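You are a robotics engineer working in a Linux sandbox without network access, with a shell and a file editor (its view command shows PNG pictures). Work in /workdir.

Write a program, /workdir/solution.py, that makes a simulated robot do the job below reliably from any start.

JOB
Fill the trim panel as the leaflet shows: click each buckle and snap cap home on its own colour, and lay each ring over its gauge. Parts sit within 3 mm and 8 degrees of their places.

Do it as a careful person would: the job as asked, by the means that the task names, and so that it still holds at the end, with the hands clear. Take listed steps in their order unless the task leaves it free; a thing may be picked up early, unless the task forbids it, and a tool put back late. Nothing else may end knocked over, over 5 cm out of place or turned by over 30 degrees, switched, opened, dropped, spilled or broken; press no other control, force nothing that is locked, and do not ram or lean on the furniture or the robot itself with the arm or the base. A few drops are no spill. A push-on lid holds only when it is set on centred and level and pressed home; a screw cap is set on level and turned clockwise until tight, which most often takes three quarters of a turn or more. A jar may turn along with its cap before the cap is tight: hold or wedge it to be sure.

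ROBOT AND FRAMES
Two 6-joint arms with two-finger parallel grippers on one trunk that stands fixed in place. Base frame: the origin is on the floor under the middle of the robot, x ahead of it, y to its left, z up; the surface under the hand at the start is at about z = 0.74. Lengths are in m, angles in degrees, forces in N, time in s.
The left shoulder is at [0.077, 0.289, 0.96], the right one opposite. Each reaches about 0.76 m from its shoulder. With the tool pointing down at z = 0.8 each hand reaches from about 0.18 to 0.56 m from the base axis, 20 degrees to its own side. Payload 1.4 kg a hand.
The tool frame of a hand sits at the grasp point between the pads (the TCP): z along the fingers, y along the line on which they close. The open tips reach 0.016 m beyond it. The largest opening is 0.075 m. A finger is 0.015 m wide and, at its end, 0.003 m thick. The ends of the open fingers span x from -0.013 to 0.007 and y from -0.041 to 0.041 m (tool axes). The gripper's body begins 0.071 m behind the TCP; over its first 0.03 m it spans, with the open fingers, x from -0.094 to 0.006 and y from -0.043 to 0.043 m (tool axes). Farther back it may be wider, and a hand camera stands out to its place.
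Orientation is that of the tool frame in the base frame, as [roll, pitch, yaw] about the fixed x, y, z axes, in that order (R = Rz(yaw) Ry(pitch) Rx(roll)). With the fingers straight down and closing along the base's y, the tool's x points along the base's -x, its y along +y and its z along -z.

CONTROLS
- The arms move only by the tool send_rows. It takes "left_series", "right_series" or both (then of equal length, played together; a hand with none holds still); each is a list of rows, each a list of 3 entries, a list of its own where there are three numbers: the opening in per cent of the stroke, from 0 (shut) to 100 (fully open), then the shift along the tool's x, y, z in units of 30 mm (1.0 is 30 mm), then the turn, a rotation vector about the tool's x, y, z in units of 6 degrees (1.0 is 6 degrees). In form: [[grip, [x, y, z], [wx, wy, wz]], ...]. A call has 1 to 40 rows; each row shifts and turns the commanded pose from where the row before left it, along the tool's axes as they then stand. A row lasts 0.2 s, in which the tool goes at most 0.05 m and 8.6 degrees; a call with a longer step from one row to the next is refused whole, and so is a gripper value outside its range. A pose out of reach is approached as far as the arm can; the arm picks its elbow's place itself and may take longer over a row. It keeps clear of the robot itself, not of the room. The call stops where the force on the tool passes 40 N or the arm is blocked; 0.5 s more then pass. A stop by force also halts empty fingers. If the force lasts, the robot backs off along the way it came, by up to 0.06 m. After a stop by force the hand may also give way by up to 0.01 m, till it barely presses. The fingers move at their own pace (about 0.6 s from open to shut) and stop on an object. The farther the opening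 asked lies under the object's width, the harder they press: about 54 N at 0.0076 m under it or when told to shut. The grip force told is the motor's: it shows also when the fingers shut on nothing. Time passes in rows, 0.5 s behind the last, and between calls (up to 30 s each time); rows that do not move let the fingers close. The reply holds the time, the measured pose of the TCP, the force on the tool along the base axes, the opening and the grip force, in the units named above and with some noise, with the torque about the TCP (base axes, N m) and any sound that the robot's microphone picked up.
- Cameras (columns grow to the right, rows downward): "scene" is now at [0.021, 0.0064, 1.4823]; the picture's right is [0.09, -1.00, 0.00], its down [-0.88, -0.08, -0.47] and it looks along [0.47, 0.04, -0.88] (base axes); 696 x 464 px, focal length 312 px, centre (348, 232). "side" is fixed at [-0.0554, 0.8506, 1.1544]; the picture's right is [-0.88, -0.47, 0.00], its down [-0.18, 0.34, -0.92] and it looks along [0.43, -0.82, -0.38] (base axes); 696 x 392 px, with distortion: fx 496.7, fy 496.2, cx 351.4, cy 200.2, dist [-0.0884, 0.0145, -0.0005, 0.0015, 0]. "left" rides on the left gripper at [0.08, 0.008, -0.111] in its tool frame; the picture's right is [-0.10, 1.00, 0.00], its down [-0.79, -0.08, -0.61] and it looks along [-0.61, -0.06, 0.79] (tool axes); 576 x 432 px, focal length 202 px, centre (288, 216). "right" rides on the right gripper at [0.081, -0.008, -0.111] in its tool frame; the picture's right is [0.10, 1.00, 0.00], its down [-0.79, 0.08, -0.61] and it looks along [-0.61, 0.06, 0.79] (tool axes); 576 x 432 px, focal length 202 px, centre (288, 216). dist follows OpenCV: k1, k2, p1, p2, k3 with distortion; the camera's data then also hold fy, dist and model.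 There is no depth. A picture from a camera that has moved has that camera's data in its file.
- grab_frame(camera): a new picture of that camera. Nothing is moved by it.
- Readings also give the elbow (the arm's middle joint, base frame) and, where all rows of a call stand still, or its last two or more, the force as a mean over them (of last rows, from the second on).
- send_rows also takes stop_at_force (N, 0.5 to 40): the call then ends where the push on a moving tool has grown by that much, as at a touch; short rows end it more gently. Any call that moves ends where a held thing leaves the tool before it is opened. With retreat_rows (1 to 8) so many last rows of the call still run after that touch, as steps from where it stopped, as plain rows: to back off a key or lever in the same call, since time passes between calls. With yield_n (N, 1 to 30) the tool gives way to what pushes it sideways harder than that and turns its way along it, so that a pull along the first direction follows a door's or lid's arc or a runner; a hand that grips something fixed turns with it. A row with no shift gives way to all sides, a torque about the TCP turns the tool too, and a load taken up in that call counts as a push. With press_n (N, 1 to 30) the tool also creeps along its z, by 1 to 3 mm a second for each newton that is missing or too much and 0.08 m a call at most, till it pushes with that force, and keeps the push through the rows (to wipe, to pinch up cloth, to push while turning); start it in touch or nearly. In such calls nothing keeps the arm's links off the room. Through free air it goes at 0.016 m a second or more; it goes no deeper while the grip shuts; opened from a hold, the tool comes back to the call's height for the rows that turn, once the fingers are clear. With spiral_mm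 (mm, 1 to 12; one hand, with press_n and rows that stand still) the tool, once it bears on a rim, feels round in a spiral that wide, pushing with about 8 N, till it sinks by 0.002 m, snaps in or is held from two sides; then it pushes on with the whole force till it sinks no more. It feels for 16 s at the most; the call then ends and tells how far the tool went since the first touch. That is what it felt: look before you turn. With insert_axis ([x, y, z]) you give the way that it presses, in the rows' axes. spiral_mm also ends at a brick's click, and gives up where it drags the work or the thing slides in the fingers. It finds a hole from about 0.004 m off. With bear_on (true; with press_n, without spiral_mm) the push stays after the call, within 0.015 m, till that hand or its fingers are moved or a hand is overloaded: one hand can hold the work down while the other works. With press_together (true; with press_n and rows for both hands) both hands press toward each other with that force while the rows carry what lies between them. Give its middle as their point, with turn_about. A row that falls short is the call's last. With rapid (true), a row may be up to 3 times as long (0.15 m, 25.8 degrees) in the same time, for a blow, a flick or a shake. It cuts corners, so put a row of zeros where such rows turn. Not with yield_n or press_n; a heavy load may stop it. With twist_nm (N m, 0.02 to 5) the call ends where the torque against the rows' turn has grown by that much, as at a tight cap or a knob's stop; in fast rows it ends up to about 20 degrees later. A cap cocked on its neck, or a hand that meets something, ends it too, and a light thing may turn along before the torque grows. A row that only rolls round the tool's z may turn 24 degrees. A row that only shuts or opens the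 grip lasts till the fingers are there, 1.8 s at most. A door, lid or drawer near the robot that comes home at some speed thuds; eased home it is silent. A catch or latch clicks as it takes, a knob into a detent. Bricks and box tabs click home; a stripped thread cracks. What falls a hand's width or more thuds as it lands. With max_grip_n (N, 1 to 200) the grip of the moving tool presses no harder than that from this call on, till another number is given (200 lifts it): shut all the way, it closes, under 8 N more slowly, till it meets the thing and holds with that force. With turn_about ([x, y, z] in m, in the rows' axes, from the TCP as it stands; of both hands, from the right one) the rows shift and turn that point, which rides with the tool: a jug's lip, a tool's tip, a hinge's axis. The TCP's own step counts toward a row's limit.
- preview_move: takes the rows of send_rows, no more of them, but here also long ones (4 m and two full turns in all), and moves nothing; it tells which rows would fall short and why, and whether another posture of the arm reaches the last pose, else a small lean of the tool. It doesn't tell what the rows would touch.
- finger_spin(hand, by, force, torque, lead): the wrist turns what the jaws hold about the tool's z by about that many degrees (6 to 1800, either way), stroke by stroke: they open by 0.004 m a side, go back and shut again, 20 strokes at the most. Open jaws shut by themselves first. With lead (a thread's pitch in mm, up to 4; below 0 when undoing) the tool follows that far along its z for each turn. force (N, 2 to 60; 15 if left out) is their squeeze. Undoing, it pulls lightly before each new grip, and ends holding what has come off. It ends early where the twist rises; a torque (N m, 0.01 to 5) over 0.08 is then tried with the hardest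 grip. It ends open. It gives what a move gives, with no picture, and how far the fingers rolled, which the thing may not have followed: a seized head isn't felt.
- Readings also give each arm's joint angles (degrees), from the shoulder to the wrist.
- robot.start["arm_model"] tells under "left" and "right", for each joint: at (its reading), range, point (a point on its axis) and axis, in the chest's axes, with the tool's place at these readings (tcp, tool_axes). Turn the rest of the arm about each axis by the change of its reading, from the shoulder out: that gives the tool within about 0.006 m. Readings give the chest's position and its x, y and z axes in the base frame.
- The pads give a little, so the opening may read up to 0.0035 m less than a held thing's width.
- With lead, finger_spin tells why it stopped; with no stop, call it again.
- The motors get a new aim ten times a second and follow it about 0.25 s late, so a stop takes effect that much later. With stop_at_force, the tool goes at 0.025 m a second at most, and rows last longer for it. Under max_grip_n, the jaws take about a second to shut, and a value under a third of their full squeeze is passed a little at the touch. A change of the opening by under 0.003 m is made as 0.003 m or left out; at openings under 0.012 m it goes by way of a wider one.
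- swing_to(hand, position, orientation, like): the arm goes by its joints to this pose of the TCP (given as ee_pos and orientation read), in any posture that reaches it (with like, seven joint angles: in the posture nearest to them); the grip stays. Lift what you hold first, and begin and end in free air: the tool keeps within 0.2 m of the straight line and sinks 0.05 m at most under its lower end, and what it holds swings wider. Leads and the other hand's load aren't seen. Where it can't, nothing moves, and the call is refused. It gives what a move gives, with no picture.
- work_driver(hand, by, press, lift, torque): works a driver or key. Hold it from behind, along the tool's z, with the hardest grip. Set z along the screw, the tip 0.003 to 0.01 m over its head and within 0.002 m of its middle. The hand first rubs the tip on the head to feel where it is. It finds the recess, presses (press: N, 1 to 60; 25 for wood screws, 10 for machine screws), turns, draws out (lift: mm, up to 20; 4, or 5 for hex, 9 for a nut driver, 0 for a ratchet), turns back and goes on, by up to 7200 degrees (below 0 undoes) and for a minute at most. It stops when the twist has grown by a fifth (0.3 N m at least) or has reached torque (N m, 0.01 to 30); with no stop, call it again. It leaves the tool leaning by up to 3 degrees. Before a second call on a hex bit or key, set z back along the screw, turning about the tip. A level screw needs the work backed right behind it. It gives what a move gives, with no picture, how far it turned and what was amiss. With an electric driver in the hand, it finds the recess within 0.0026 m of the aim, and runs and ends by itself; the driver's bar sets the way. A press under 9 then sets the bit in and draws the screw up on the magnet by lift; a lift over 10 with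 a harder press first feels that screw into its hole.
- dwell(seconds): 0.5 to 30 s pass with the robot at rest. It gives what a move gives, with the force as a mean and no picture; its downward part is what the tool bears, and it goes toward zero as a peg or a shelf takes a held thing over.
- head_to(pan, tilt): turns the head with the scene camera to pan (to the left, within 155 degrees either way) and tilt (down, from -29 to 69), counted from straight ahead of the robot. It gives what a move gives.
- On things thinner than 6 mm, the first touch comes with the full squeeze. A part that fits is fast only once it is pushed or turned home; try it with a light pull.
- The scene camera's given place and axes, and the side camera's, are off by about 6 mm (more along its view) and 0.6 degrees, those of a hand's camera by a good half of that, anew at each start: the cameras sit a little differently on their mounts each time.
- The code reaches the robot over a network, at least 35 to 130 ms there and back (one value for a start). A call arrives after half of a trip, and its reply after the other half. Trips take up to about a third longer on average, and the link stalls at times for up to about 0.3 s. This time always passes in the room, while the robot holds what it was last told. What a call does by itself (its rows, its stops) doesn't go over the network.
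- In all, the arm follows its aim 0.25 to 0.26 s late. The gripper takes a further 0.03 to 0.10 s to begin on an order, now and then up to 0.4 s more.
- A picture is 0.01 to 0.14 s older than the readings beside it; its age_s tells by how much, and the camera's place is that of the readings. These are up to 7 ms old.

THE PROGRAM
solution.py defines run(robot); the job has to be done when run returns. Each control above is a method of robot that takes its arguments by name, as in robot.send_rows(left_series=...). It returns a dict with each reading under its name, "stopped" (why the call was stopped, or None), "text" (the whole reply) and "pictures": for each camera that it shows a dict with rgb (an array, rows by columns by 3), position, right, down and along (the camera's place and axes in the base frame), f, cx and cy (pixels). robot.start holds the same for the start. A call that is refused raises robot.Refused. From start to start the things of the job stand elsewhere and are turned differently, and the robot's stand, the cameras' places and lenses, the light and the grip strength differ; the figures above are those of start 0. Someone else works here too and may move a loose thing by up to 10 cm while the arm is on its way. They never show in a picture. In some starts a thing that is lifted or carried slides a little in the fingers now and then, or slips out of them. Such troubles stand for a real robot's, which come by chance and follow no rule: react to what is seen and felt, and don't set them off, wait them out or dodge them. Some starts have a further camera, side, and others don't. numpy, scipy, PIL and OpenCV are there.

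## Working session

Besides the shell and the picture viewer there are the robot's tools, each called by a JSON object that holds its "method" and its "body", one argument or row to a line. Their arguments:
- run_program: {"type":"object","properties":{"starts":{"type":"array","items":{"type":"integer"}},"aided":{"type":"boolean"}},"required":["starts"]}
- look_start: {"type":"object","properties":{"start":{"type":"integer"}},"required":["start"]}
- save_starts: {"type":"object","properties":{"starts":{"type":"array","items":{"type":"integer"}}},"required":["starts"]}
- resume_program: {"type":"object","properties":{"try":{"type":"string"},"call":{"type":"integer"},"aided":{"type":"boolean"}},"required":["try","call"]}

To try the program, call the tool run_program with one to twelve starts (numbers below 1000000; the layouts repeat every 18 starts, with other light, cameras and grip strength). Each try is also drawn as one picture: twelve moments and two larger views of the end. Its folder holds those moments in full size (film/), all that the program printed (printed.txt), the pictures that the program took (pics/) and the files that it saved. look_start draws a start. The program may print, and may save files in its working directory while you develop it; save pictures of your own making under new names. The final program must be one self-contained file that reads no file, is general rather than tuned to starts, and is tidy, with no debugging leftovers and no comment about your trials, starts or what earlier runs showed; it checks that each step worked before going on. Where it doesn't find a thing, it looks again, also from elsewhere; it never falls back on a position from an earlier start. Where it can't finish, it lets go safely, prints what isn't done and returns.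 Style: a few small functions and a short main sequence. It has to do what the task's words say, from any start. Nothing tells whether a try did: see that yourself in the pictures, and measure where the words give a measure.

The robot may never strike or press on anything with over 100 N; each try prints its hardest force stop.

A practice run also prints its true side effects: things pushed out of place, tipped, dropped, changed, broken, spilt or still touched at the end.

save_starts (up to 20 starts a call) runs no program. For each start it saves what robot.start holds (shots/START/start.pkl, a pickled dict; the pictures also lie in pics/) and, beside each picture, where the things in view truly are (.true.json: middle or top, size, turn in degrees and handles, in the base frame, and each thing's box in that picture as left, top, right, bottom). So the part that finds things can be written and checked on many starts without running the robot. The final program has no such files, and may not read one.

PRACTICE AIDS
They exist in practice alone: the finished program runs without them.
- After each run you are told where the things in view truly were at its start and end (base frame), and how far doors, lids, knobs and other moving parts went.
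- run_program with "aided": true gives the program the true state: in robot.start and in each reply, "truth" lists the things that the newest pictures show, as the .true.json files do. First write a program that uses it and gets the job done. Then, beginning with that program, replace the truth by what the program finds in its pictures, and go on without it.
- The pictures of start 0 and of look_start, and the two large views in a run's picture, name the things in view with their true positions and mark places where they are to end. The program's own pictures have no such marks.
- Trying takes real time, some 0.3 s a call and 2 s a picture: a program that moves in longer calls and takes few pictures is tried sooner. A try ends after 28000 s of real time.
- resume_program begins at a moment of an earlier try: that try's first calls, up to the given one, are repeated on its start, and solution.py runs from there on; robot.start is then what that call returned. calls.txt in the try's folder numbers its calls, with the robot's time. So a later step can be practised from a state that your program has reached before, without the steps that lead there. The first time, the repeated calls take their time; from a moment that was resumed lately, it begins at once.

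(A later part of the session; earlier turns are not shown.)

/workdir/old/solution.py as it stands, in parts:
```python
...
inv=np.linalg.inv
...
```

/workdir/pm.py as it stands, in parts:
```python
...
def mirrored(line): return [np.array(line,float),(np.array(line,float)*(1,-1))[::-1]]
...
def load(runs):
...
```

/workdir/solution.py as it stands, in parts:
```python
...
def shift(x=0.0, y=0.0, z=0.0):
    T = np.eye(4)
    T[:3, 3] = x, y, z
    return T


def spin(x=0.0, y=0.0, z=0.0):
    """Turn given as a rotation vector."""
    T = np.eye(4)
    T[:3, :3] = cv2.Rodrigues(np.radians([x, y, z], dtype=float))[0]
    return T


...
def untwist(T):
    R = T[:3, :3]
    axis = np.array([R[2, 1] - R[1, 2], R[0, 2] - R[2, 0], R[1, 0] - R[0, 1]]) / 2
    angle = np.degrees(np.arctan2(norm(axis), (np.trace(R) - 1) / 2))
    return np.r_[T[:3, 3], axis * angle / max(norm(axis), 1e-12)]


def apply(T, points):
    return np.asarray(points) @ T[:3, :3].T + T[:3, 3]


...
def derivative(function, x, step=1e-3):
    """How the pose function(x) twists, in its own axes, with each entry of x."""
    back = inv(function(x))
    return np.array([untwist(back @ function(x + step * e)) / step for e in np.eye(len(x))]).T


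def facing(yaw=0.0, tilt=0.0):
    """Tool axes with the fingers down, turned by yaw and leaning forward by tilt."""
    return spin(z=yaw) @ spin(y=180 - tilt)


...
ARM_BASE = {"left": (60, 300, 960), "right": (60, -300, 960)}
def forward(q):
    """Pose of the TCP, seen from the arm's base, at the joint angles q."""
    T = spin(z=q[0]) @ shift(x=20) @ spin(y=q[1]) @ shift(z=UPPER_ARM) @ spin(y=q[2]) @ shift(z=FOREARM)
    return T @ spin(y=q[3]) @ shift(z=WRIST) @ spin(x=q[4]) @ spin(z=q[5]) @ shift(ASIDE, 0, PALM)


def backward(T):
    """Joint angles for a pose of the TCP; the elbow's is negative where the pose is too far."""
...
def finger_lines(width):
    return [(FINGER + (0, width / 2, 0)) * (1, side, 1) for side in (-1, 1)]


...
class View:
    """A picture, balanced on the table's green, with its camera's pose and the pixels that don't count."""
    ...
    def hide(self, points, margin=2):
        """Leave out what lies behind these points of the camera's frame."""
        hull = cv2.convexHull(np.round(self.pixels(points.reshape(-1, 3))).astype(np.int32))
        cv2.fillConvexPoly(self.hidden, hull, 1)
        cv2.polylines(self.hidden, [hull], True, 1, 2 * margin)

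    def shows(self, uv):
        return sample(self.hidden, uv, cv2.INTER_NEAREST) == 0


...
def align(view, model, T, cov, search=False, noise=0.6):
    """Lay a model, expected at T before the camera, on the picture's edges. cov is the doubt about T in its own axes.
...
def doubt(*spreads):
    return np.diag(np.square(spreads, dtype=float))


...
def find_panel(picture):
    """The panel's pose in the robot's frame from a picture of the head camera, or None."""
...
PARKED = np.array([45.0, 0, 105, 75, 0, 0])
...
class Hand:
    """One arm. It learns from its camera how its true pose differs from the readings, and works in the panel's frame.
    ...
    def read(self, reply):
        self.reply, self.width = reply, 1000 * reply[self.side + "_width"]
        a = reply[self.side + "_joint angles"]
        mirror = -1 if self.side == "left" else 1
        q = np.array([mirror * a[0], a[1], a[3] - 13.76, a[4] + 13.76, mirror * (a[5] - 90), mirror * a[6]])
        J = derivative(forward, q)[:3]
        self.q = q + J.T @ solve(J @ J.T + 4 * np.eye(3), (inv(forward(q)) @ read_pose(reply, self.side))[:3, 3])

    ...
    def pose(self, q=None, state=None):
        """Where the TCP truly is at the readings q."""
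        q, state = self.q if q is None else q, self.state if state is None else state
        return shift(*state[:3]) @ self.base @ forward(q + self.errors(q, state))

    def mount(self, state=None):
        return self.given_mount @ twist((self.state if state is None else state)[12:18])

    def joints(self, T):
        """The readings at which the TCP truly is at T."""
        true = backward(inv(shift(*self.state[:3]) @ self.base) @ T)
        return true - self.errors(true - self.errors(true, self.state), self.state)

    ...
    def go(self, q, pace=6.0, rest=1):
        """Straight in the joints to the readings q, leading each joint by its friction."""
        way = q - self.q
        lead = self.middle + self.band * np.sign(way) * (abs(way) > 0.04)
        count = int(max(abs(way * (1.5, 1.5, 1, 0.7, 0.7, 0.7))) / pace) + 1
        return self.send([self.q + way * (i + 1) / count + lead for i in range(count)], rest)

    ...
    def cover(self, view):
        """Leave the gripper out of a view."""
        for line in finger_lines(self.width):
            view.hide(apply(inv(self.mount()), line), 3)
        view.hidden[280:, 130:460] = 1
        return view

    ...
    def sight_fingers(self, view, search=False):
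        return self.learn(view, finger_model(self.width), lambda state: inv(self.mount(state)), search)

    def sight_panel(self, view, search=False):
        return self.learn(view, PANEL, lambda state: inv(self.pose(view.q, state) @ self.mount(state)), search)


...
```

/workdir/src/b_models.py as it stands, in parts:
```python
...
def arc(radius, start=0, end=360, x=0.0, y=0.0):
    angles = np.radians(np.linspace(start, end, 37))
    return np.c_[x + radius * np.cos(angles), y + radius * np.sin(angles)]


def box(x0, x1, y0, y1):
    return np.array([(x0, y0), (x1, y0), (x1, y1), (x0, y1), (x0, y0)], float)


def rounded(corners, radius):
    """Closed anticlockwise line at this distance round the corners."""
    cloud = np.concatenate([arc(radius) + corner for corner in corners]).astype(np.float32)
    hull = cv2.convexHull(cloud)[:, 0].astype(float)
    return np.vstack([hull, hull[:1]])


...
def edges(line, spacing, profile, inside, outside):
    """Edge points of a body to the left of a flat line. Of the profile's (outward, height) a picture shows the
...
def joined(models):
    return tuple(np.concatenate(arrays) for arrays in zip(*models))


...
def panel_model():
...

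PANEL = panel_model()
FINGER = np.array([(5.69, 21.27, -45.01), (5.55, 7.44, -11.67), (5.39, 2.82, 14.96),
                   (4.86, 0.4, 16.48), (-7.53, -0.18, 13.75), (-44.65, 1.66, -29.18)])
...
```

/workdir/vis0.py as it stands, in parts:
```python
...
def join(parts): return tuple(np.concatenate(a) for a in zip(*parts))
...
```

View /workdir/v/a.png

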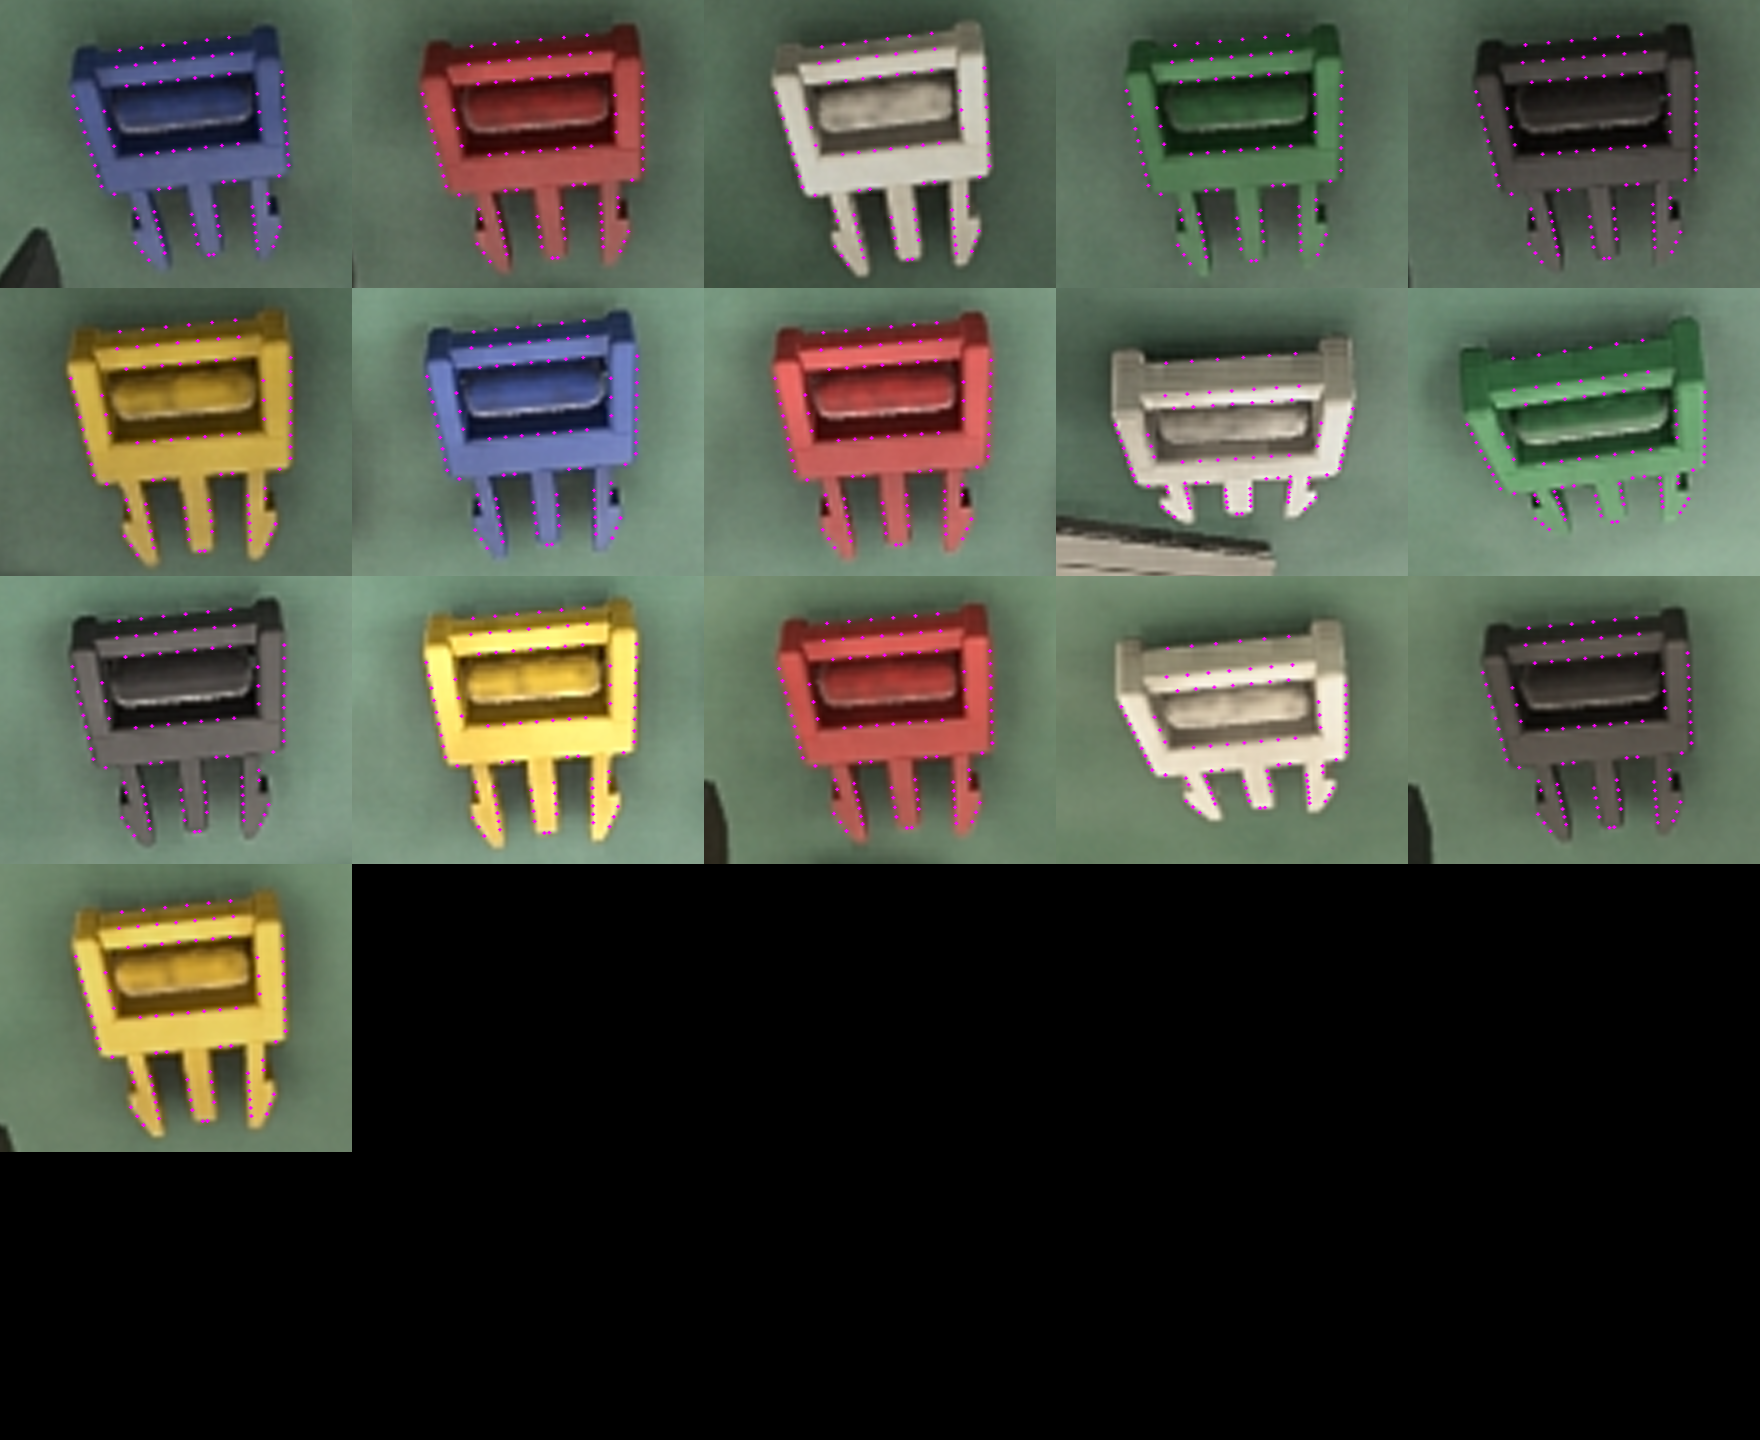

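```bash
cd /workdir; cat > reach.py <<'E'
from solution import *
import pickle,json,glob
np.set_printoptions(precision=0,suppress=True,linewidth=200)
for s in range(18):
    seen={}
    for f in glob.glob(f'shots/{s}/pics/*.true.json'):
        t=json.load(open(f)); t=t if isinstance(t,list) else t.get('things',t)
        for o in t: seen[tuple(o.get('centre',o.get('middle')))]=o
    out=[]
    for c,o in seen.items():
        p=1000*np.array(c); d=min(norm(p[:2]-b[:2]) for b in map(np.array,ARM_BASE.values()))
        if d>630: out.append('%s %s d%.0f h%.0f'%(o['name'][:8],p[:2],d,o['yaw']+90))
    print(s,len(seen),'; '.join(out), '| ring yaws',[round(o['yaw']+90) for o in seen.values() if 'ring' in o['name']])
E
python reach.py
```

```text
0 16  | ring yaws [7, 7, 7, 7, 7]
1 16 buckle t [689. 185.] d639 h-23; buckle t [690. 270.] d631 h-27; snap cap [703.  -5.] d707 h-27 | ring yaws [9, 9, 9, 9, 9]
2 16  | ring yaws [15, 15, 15, 15, 15]
3 16  | ring yaws [-2, -2, -2, -2, -2]
4 16  | ring yaws [12, 12, 12, 12, 12]
5 16 snap cap [ 705. -267.] d646 h-7 | ring yaws [6, 6, 6, 6, 6]
6 16  | ring yaws [-11, -11, -11, -11, -11]
7 16 snap cap [647.  40.] d642 h50 | ring yaws [11, 11, 11, 11, 11]
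8 16 square r [ 699. -375.] d643 h-13; buckle t [747. 212.] d693 h-20 | ring yaws [-13, -13, -13, -13, -13]
9 16 buckle t [712. 183.] d662 h-3 | ring yaws [-20, -20, -20, -20, -20]
10 16  | ring yaws [0, 0, 0, 0, 0]
11 16  | ring yaws [-15, -15, -15, -15, -15]
12 16  | ring yaws [-2, -2, -2, -2, -2]
13 16 square r [ 725. -371.] d669 h-1; buckle t [724. 191.] d673 h-10; snap cap [ 758. -124.] d720 h30 | ring yaws [-1, -1, -1, -1, -1]
14 16 snap cap [681.  78.] d659 h187 | ring yaws [18, 18, 18, 18, 18]
15 16 buckle t [719. 418.] d669 h-26; snap cap [752. 255.] d693 h-20 | ring yaws [32, 32, 32, 32, 32]
16 16 buckle t [685. 396.] d632 h3 | ring yaws [-2, -2, -2, -2, -2]
17 16  | ring yaws [14, 14, 14, 14, 14]
```

```bash
cd /workdir; python - <<'E'
s=open('src/b_models.py').read()
s=s.replace('''PANEL = panel_model()
''','''def mirrored(*lines):
    return [half for line in lines for half in (np.array(line, float), (np.array(line) * (1, -1))[::-1])]


def tongue_model(colour, prongs=True):
    """A buckle's tongue: the prongs point along x from the front of its body."""
    body, bar = [(0, 0), (0, 10.3)], [(0, 3.1), (0, 7.9)]
    parts = [edges(line, 2.5, body, colour, "table") for line in mirrored([(-23, -17.1), (-1, -17.1)])]
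    parts += [edges([(-24.7, 11), (-24.7, -11)], 4, bar, colour, "table")]
    parts += [edges(line, 3, bar[1:], colour, "dark") for line in ([(-24.7, 11), (-24.7, -11)], [(-21, -10), (-21, 10)])]
    parts += [edges(line, 3.5, body[1:], colour, "dark")
              for line in [[(-8.3, 10), (-8.3, -10)], *mirrored([(-9, -12.8), (-20, -12.8)])]]
    if prongs:
        parts += [edges(line, 2.5, body, colour, "table") for line in mirrored([(0, -16.5), (0, -14)], [(0, -8), (0, -4)])]
        parts += [edges(line, 2.5, bar, colour, "table") for line in [[(21, -2), (21, 2)], *mirrored(
            [(5, -12.8), (10, -12.8)], [(14, -14.9), (22, -12.4)], [(22, -9.6), (8, -9.6)], [(8, -2.3), (19, -2.3)])]]
    return joined(parts)


def cap_model(colour):
    return edges(arc(9.4), 2.2, [(0, 0.3), (0, 8.2), (-1.4, 9.6)], colour, "table")


RING_PAINTS = dict(round="silver", D="gold", square="black", triangle="silver", oval="gold")
RING_LINES = {
    "round": arc(20.1),
    "D": rounded([(-10.85, -14.7), (-10.85, 14.7), *(arc(14.7, -90, 90) * (1.12, 1) - (7.9, 0))], 5.15),
    "square": rounded(box(-9.95, 9.95, -9.95, 9.95), 6.7),
    "triangle": rounded([(-13.85, -15.9), (13.8, 0), (-13.85, 15.9)], 6.0),
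    "oval": rounded([(0, -11.55), (0, 11.55)], 10.5)}


def ring_model(shape):
    """Of a shiny wire, only the bright core shows."""
    paint, line = RING_PAINTS[shape], RING_LINES[shape]
    profile = arc(2.55 if paint == "black" else 1.8, -80, 80, y=2.5)[1::5]
    return joined([edges(side, 3.2, profile, paint, "tray") for side in (line, line[::-1])])


PANEL = panel_model()
''')
open('src/b_models.py','w').write(s)
E
cat > xl.py <<'E'
import pickle,time
np.set_printoptions(precision=2,suppress=True,linewidth=200)
LOG=[]; MOVES=[]
_look=Hand.look; _send=Hand.send
def look(self,tag=None):
    pic={}
    grab=self.robot.grab_frame
    class R:
        def grab_frame(s,**k): r=grab(**k); pic.update(r['pictures'][k['camera']]); pic['truth']=r.get('truth'); return r
    robot=self.robot; self.robot=R(); v=_look(self); self.robot=robot
    LOG.append(dict(pic=pic,side=self.side,q=v.q,pose=v.pose,mount=self.mount(),width=self.width,tag=tag,state=self.state,cov=self.cov,base=self.base,given=self.given_mount,aim=self.aim,qr=self.q))
    return v
def send(self,aims,*a,**k):
    r=_send(self,aims,*a,**k); MOVES.append(dict(side=self.side,aim=np.array(aims[-1]),q=self.q,reply={k:v for k,v in self.reply.items() if k not in('pictures','truth')},pose=self.pose(),nlog=len(LOG))); return r
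Hand.look=look; Hand.send=send
def force(h): return np.array(h.reply.get(h.side+'_mean force',h.reply[h.side+'_wrist_force']))
def over(p,yaw,tilt): return shift(*p)@facing(yaw,tilt)@shift(z=-10.5)
def azimuth(hand,p): d=apply(inv(hand.base),p); return np.degrees(np.arctan2(d[1],d[0]))+untwist(hand.base)[5]
def easiest(hand,p,yaw=None,low=10):
    best=None
    for tilt in range(low,46,1):
        q=hand.joints(over(p,azimuth(hand,p) if yaw is None else yaw,tilt))
        c=((tilt-low)/20)**2+(max(0,45-q[2])/15)**2+100*(q[2]<17)+100*(q[3]>97)
        if best is None or c<best[0]: best=(c,q,tilt)
    return best
def setup(robot,which=(0,1)):
    hands=[Hand(robot,'left'),Hand(robot,'right')]
    for h,s in zip(hands,(1,-1)): h.go(PARKED*(s,1,1,1,1,1),pace=8)
    robot.head_to(pan=0,tilt=58); g=robot.grab_frame(camera='scene')
    P,share=find_panel(g['pictures']['scene']); v=untwist(P); P=shift(v[0],v[1],743)@spin(z=v[5]); print('panel',v,share)
    for k in which:
        h,s=hands[k],(1,-1)[k]
        h.base=inv(P)@h.base
        for i,(p,turn,low) in enumerate((((-60,60*s,130),0,15),((-100,0,75),20*s,5),((-20,150*s,70),-20*s,35),((-120,140*s,60),10*s,0))):
            c,q,tilt=easiest(h,p,azimuth(h,p)+turn,low); h.go(q,rest=2)
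            v=h.look('cal'); a=h.sight_fingers(v,i==0); before=h.pose(); b=h.sight_panel(h.cover(v),True)
            print(h.side,tilt,'%.2f %.2f'%(a,b),untwist(inv(before)@h.pose()))
        if len(which)>1: h.go(PARKED*(s,1,1,1,1,1),pace=8)
    return hands,g,P
E
cat > x4.py <<'E'
def run(robot):
    hands,g,P=setup(robot,(0,)); h=hands[0]; h.grip=0
    for p,yaw,tilt in (((-100,100,0),-20,8),((-100,0,0),0,35)):
        h.go(h.joints(over(np.add(p,(0,0,50)),yaw,tilt)))
        h.go(h.joints(over(np.add(p,(0,0,22)),yaw,tilt)),rest=2); v=h.look('a'); h.sight_panel(h.cover(v),True)
        start=forward(h.aim); print('tilt',tilt)
        for i,d in enumerate([4,8,12,16,20,24,28,32,38,44,52,60]):
            ok=h.send([backward(shift(z=-d)@start)],rest=3)
            tip=apply(h.pose(),(5,0,16.3)); print(d,'tip',tip,'aim-q',h.aim-h.q,'F',force(h),h.reply['left_wrist_torque'],h.reply['stopped'])
            if i%3==2: v=h.look('press')
            if not ok or force(h)[2]>22: break
        v=h.look('press'); print(h.reply['text'])
        h.go(h.q-(0,6,0,0,0,0))
    pickle.dump((g,P,LOG,MOVES),open('log.pkl','wb'))
E
cat src/[a-d]*.py xl.py x4.py > solution.py
```

```text
(no output)
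```

{"method": "run_program", "body": {
  "starts": [0],
  "aided": true
}}

```text
start 0: the program ran to its end; ended at 55 s after 43 calls; force stops 0; side effects: none; picture: runs/013_start0/film.png
truly, at the start (base frame, m): round ring middle [0.421, -0.311, 0.757], turned -83.0 degrees; d-shaped ring middle [0.328, -0.234, 0.757], turned -83.0 degrees; square ring middle [0.492, -0.214, 0.757], turned -83.0 degrees; triangle ring middle [0.343, -0.321, 0.757], turned -83.0 degrees; oval ring middle [0.41, -0.224, 0.757], turned -83.0 degrees; buckle tongue middle [0.41, 0.45, 0.746], turned -113.0 degrees; buckle tongue middle [0.313, 0.313, 0.746], turned -83.0 degrees; buckle tongue middle [0.557, 0.334, 0.746], turned -100.0 degrees; buckle tongue middle [0.479, 0.321, 0.746], turned -66.0 degrees; buckle tongue middle [0.317, 0.404, 0.746], turned -71.0 degrees; buckle tongue middle [0.39, 0.312, 0.746], turned -82.0 degrees; snap cap middle [0.276, 0.076, 0.745], turned -66.0 degrees; snap cap middle [0.281, -0.132, 0.745], turned 90.0 degrees; snap cap middle [0.425, -0.396, 0.745], turned 27.0 degrees; snap cap middle [0.283, 0.128, 0.745], turned 146.0 degrees; snap cap middle [0.314, 0.016, 0.745], turned 164.0 degrees
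truly, at the end (base frame, m): round ring middle [0.421, -0.311, 0.757], turned -83.0 degrees; d-shaped ring middle [0.328, -0.234, 0.757], turned -83.0 degrees; square ring middle [0.492, -0.214, 0.757], turned -83.0 degrees; triangle ring middle [0.343, -0.321, 0.757], turned -83.0 degrees; oval ring middle [0.41, -0.224, 0.757], turned -83.0 degrees; buckle tongue middle [0.41, 0.45, 0.746], turned -113.0 degrees; buckle tongue middle [0.313, 0.313, 0.746], turned -83.0 degrees; buckle tongue middle [0.557, 0.334, 0.746], turned -100.0 degrees; buckle tongue middle [0.479, 0.321, 0.746], turned -66.0 degrees; buckle tongue middle [0.317, 0.404, 0.746], turned -71.0 degrees; buckle tongue middle [0.39, 0.312, 0.746], turned -82.0 degrees; snap cap middle [0.276, 0.076, 0.745], turned -66.0 degrees; snap cap middle [0.281, -0.132, 0.745], turned 90.0 degrees; snap cap middle [0.425, -0.396, 0.745], turned 27.0 degrees; snap cap middle [0.283, 0.128, 0.745], turned 146.0 degrees; snap cap middle [0.314, 0.016, 0.745], turned 164.0 degrees
[-5.67, 1.72, 24.83]
left_wrist_torque: [0.07, -0.05, 0.08]
left_width: 0.0
left_gripper_force: 37.6
left_joint angles: [26.8, 30.8, 0.0, 118.4, 23.9, 89.8, 7.5]
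left_elbow: [0.1989, 0.23, 1.1871]
right_ee_pos: [0.2137, -0.4588, 0.9209]
right_orientation: [-179.6, 0.7, 134.7]
right_wrist_force: [2.3, -1.3, 0.6]
right_mean force: [2.98, -2.4, 0.59]
right_wrist_torque: [0.03, 0.01, -0.06]
right_width: 0.075
right_gripper_force: 0.0
right_joint angles: [-45.6, -0.5, 0.0, 118.6, 61.2, 90.4, -0.3]
right_elbow: [0.0719, -0.3131, 1.2238]
left joints allow a turn about the tool's z of: [130.0, -110.0]
chest position: [-0.0002, -0.0002, 0.96]
chest axes: [[1.0, 0.0, 0.0003], [0.0, 1.0, 0.0001], [-0.0003, -0.0001, 1.0]]
head pan, tilt: [0.0, 58.0]
tilt 35
4 tip [-104.      1.2     4.69] aim-q [ 0.4   1.17  0.53 -0.83 -0.98 -0.54] F [-0.58 -0.94  3.16] [0.06, 0.1, -0.04] None
8 tip [-103.06    0.56    1.41] aim-q [ 0.37  1.22  0.62 -0.81 -0.97 -0.54] F [-0.33 -0.89  3.3 ] [0.02, 0.08, -0.06] None
12 tip [-103.02    0.44    0.31] aim-q [ 0.38  1.77  0.68 -1.4  -0.97 -0.54] F [-1.54 -0.24  7.24] [0.0, 0.12, -0.07] None
16 tip [-103.01    0.43    0.16] aim-q [ 0.43  2.5   0.74 -2.16 -0.85 -0.55] F [-2.98  1.03 10.53] [0.02, 0.16, -0.03] None
20 tip [-103.03    0.54   -0.1 ] aim-q [ 0.42  3.26  0.74 -2.89 -0.85 -0.54] F [-4.43  0.88 14.59] [0.05, 0.15, -0.03] None
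24 tip [-102.94    0.65   -0.33] aim-q [ 0.41  3.99  0.82 -3.72 -0.84 -0.55] F [-6.92  2.22 18.85] [0.07, 0.18, 0.03] None
28 tip [-102.88    0.65   -0.56] aim-q [ 0.44  4.73  0.84 -4.48 -0.75 -0.55] F [-8.58  3.04 22.25] [0.01, 0.2, 0.05] None
time_s: 53.6
left_ee_pos: [0.3378, 0.0505, 0.7636]
left_orientation: [-179.2, 33.6, -179.3]
left_wrist_force: [-8.0, 3.1, 22.1]
left_mean force: [-8.58, 3.04, 22.25]
left_wrist_torque: [0.01, 0.2, 0.05]
left_width: 0.0
left_gripper_force: 37.2
left_joint angles: [48.1, 28.6, 0.0, 126.9, 0.3, 114.0, 43.3]
left_elbow: [0.158, 0.191, 1.1922]
right_ee_pos: [0.2133, -0.4586, 0.9208]
right_orientation: [-179.6, 0.8, 134.7]
right_wrist_force: [2.2, -1.9, -0.5]
right_mean force: [2.51, -1.75, 0.5]
right_wrist_torque: [0.09, 0.04, -0.02]
right_width: 0.075
right_gripper_force: 0.1
right_joint angles: [-45.6, -0.6, 0.0, 118.7, 61.2, 90.4, -0.3]
right_elbow: [0.0721, -0.312, 1.224]
left joints allow a turn about the tool's z of: [170.0, -70.0]
chest position: [-0.0003, -0.0001, 0.96]
chest axes: [[1.0, 0.0, 0.0005], [0.0, 1.0, 0.0], [-0.0005, 0.0, 1.0]]
head pan, tilt: [0.0, 58.0]
```

```bash
cd /workdir; grep -E "^(tilt|[0-9]+ tip|left [0-9]|panel)" runs/013_start0/printed.txt; cat > k1.py <<'E'
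from solution import *
g,P,L,M=pickle.load(open('runs/013_start0/log.pkl','rb'))
X=[];Y=[]
for m in M:
    if m['side']!='left' or 'left_mean force' not in m['reply']: continue
    T=forward(m['q']); J=derivative(forward,m['q']); R=T[:3,:3]
    F=np.array(m['reply']['left_mean force']); t=np.array(m['reply']['left_wrist_torque'])
    tau=(J[:3].T@(R.T@F))/1000*180/np.pi+J[3:].T@(R.T@t)
    X.append(m['aim']-m['q']); Y.append(-tau)
X=np.array(X);Y=np.array(Y)
for j in range(6):
    A=np.c_[X[:,j],np.ones(len(X))]; c=np.linalg.lstsq(A,Y[:,j],rcond=None)[0]; print(j,'K Nm/rad',c[0]*57.3,'off',c[1],'res',np.std(A@c-Y[:,j]),'range',np.ptp(X[:,j]))
for l in L[4:]:
    v=View(l['pic'],l['pose'])
    for line in finger_lines(l['width']): v.hide(apply(inv(l['mount']),line),3)
    v.hidden[280:,130:460]=1
    T,_,sh=align(v,PANEL,inv(l['pose']),doubt(5,5,5,2,2,2),True); true=inv(T)@inv(l['mount']); est=l['pose']@inv(l['mount'])
    print(l['tag'],round(sh,2),'tip',apply(true,(5,0,16.3)),'est',apply(est,(5,0,16.3)),'rot',untwist(inv(est)@true)[3:],l['aim']-l['qr'])
E
python k1.py
```

```text
panel [444.79  42.79 761.58  -0.05  -0.46  -0.35] 0.9575070821529745
left 15 0.98 0.93 [-1.79 -4.55  5.52 -1.08 -0.18  1.31]
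left 5 0.95 0.95 [-1.56  0.47  0.27 -0.03 -0.03 -0.07]
left 35 1.00 0.90 [-1.15 -1.6   2.01  0.5   0.05  0.14]
left 0 0.97 0.96 [-1.11 -0.06 -0.58  0.25 -0.25 -0.26]
tilt 8
4 tip [-106.76  102.85    9.08] aim-q [ 0.3   1.6   0.1  -0.5  -0.52  0.45] F [-0.49 -1.19  3.28] [-0.01, 0.06, 0.04] None
8 tip [-106.63  102.57    5.05] aim-q [ 0.33  1.57  0.15 -0.53 -0.53  0.45] F [ 0.31 -0.81  2.98] [-0.03, 0.1, 0.04] None
12 tip [-106.21  102.49    0.05] aim-q [ 0.32  1.31  0.27 -0.45 -0.53  0.45] F [-0.1  -1.23  3.91] [0.07, 0.08, 0.02] None
16 tip [-106.23  102.59   -0.12] aim-q [ 0.31  1.94  0.4  -1.23 -0.52  0.45] F [-0.53 -1.33  7.26] [0.12, 0.05, 0.0] None
20 tip [-106.34  102.51   -0.29] aim-q [ 0.33  2.58  0.52 -2.01 -0.53  0.45] F [-1.59 -0.93  9.93] [0.06, 0.02, 0.01] None
24 tip [-106.27  102.65   -0.63] aim-q [ 0.26  3.22  0.58 -2.69 -0.6   0.44] F [-2.07 -0.76 13.46] [0.07, 0.07, 0.05] None
28 tip [-106.29  102.57   -0.8 ] aim-q [ 0.27  3.87  0.68 -3.44 -0.6   0.44] F [-3.61  0.36 16.06] [0.08, 0.0, 0.03] None
32 tip [-106.3   102.58   -1.02] aim-q [ 0.27  4.51  0.79 -4.21 -0.6   0.45] F [-4.4   1.11 19.5 ] [0.1, -0.01, 0.03] None
38 tip [-106.58  102.3    -1.29] aim-q [ 0.32  5.49  0.91 -5.38 -0.63  0.45] F [-5.67  1.72 24.83] [0.07, -0.05, 0.08] None
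tilt 35
4 tip [-104.      1.2     4.69] aim-q [ 0.4   1.17  0.53 -0.83 -0.98 -0.54] F [-0.58 -0.94  3.16] [0.06, 0.1, -0.04] None
8 tip [-103.06    0.56    1.41] aim-q [ 0.37  1.22  0.62 -0.81 -0.97 -0.54] F [-0.33 -0.89  3.3 ] [0.02, 0.08, -0.06] None
12 tip [-103.02    0.44    0.31] aim-q [ 0.38  1.77  0.68 -1.4  -0.97 -0.54] F [-1.54 -0.24  7.24] [0.0, 0.12, -0.07] None
16 tip [-103.01    0.43    0.16] aim-q [ 0.43  2.5   0.74 -2.16 -0.85 -0.55] F [-2.98  1.03 10.53] [0.02, 0.16, -0.03] None
20 tip [-103.03    0.54   -0.1 ] aim-q [ 0.42  3.26  0.74 -2.89 -0.85 -0.54] F [-4.43  0.88 14.59] [0.05, 0.15, -0.03] None
24 tip [-102.94    0.65   -0.33] aim-q [ 0.41  3.99  0.82 -3.72 -0.84 -0.55] F [-6.92  2.22 18.85] [0.07, 0.18, 0.03] None
28 tip [-102.88    0.65   -0.56] aim-q [ 0.44  4.73  0.84 -4.48 -0.75 -0.55] F [-8.58  3.04 22.25] [0.01, 0.2, 0.05] None
0 K Nm/rad 50.275101863216854 off 0.17495989818676955 res 0.2506625731024978 range 0.9873123913701178
1 K Nm/rad 73.32843367445275 off -0.6441718705027394 res 0.8872107523337996 range 6.723214613513923
2 K Nm/rad 102.78849062066045 off 0.09032786646071378 res 0.34420281077779163 range 2.7270937614069197
3 K Nm/rad 4.042001956290633 off -0.32563188908667323 res 0.7714431626446474 range 6.791748532138008
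4 K Nm/rad 1.670484620712635 off -0.0790181871144124 res 0.13715345026171488 range 1.8144246492024436
5 K Nm/rad 8.480699675499123 off 0.003492507598298077 res 0.037391101520530545 range 1.5102334906298225
a 0.92 tip [-108.99  103.79   10.97] est [-108.49  104.8    11.35] rot [-0.01  0.21  0.23] [ 0.33  1.25 -0.13 -0.42 -0.53  0.45]
press 0.91 tip [-106.11  102.6     0.44] est [-106.24  102.65    0.19] rot [-0.02  0.17  0.03] [ 0.32  1.31  0.27 -0.45 -0.53  0.45]
press 0.91 tip [-106.12  102.61    0.43] est [-106.08  102.83   -0.53] rot [-0.01  0.14  0.03] [ 0.26  3.22  0.58 -2.69 -0.6   0.44]
press 0.9 tip [-106.1   102.61    0.39] est [-106.29  102.6    -1.23] rot [0.01 0.07 0.02] [ 0.32  5.49  0.91 -5.38 -0.63  0.45]
press 0.9 tip [-106.09  102.61    0.38] est [-106.29  102.6    -1.23] rot [0.01 0.07 0.02] [ 0.32  5.49  0.91 -5.38 -0.63  0.45]
a 0.8 tip [-104.88    3.28    7.49] est [-104.66    3.21    9.23] rot [0.   0.04 0.54] [ 0.43  1.06  0.43 -1.09 -0.95 -0.54]
press 0.81 tip [-102.54    0.68    0.8 ] est [-102.87    0.66    0.49] rot [ 0.14 -0.03  0.14] [ 0.38  1.77  0.68 -1.4  -0.97 -0.54]
press 0.83 tip [-102.62    0.65    0.77] est [-102.66    0.65   -0.2 ] rot [ 0.16 -0.06  0.09] [ 0.41  3.99  0.82 -3.72 -0.84 -0.55]
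press 0.82 tip [-102.43    0.73    0.81] est [-102.7     0.69   -0.38] rot [ 0.21 -0.03  0.12] [ 0.44  4.73  0.84 -4.48 -0.75 -0.55]
```

```bash
cd /workdir; cat > k1.py <<'E'
from solution import *
g,P,L,M=pickle.load(open('runs/013_start0/log.pkl','rb'))
for m in M:
    if m['side']!='left' or 'left_mean force' not in m['reply']: continue
    T=forward(m['q']); J=derivative(forward,m['q']); R=T[:3,:3]
    F=np.array(m['reply']['left_mean force']); t=np.array(m['reply']['left_wrist_torque'])
    tau=(J[:3].T@(R.T@F))/1000*180/np.pi+J[3:].T@(R.T@t)
    print(m['aim']-m['q'],-tau,m['q'].round(0))
E
python k1.py
```

```text
[-0.28  0.99 -1.24 -0.7  -0.23 -0.05] [-0.11 -0.98 -2.65 -1.82  0.01  0.01] [-31.  22.  86.  57.   1.   1.]
[-0.22  1.44 -1.81  1.41 -0.77 -0.91] [ 0.04 -0.99 -2.8  -1.94 -0.03 -0.19] [-40.  35.  79.  61.  -0. -18.]
[ 0.14 -1.23  0.53 -0.78  0.83  0.6 ] [-0.07  0.03  1.56  0.98  0.11 -0.01] [-11.  15. 115.  17.  15.  20.]
[-0.54  0.99 -0.97  0.59 -0.83 -0.85] [-0.09 -0.71 -2.34 -1.53  0.05 -0.16] [-21.  24. 101.  55.   2.  -8.]
[ 0.33  1.25 -0.13 -0.42 -0.53  0.45] [ 0.19  0.81  0.56 -0.02 -0.16  0.05] [-27.  29. 105.  40.   0.  -7.]
[ 0.3   1.6   0.1  -0.5  -0.52  0.45] [ 0.37  0.94  0.55 -0.07 -0.26  0.1 ] [-27.  29. 105.  39.   0.  -7.]
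[ 0.33  1.57  0.15 -0.53 -0.53  0.45] [ 0.14  0.93  0.69  0.04 -0.18  0.08] [-27.  30. 105.  39.   0.  -8.]
[ 0.32  1.31  0.27 -0.45 -0.53  0.45] [ 0.34  1.15  0.73 -0.04 -0.18  0.07] [-27.  31. 105.  38.   0.  -7.]
[ 0.31  1.94  0.4  -1.23 -0.52  0.45] [ 0.45  2.09  1.14 -0.17 -0.2   0.06] [-27.  31. 105.  38.   0.  -7.]
[ 0.33  2.58  0.52 -2.01 -0.53  0.45] [ 0.49  2.71  1.15 -0.43 -0.27  0.07] [-27.  31. 105.  38.   0.  -7.]
[ 0.26  3.22  0.58 -2.69 -0.6   0.44] [ 0.47  3.62  1.46 -0.65 -0.32  0.12] [-27.  31. 105.  38.   0.  -7.]
[ 0.27  3.87  0.68 -3.44 -0.6   0.44] [ 0.41  4.08  1.15 -1.09 -0.24  0.07] [-27.  31. 105.  38.   0.  -7.]
[ 0.27  4.51  0.79 -4.21 -0.6   0.45] [ 0.31  4.9   1.26 -1.4  -0.19  0.05] [-27.  31. 105.  38.   0.  -7.]
[ 0.32  5.49  0.91 -5.38 -0.63  0.45] [ 0.28  6.25  1.57 -1.77 -0.24  0.1 ] [-27.  31. 105.  38.   0.  -7.]
[ 0.43  1.06  0.43 -1.09 -0.95 -0.54] [ 0.33  0.84  0.76  0.22 -0.15 -0.07] [-48.  27. 113.  17. -24. -43.]
[ 0.4   1.17  0.53 -0.83 -0.98 -0.54] [ 0.44  1.05  0.74  0.17 -0.11 -0.02] [-48.  27. 113.  16. -24. -43.]
[ 0.37  1.22  0.62 -0.81 -0.97 -0.54] [ 0.39  1.18  0.87  0.26 -0.09 -0.02] [-48.  28. 113.  15. -24. -43.]
[ 0.38  1.77  0.68 -1.4  -0.97 -0.54] [ 0.52  2.3   1.19  0.22 -0.05 -0.04] [-48.  28. 113.  14. -24. -43.]
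[ 0.43  2.5   0.74 -2.16 -0.85 -0.55] [ 0.49  3.04  1.07 -0.03  0.07 -0.07] [-48.  28. 113.  14. -24. -43.]
[ 0.42  3.26  0.74 -2.89 -0.85 -0.54] [ 0.89  4.28  1.6   0.03  0.06 -0.08] [-48.  28. 113.  14. -24. -43.]
[ 0.41  3.99  0.82 -3.72 -0.84 -0.55] [ 1.08  5.22  1.39 -0.33  0.12 -0.1 ] [-48.  29. 113.  14. -24. -43.]
[ 0.44  4.73  0.84 -4.48 -0.75 -0.55] [ 1.25  6.1   1.44 -0.46  0.12 -0.09] [-48.  29. 113.  14. -24. -43.]
```

```bash
cd /workdir; cat > x5.py <<'E'
def run(robot):
    hands=[Hand(robot,'left'),Hand(robot,'right')]
    for h,s in zip(hands,(1,-1)): h.go(PARKED*(s,1,1,1,1,1),pace=8)
    robot.head_to(pan=0,tilt=58); g=robot.grab_frame(camera='scene')
    pickle.dump(g,open('scene.pkl','wb'))
E
cat src/[a-d]*.py xl.py x5.py > solution.py
```

```text
(no output)
```

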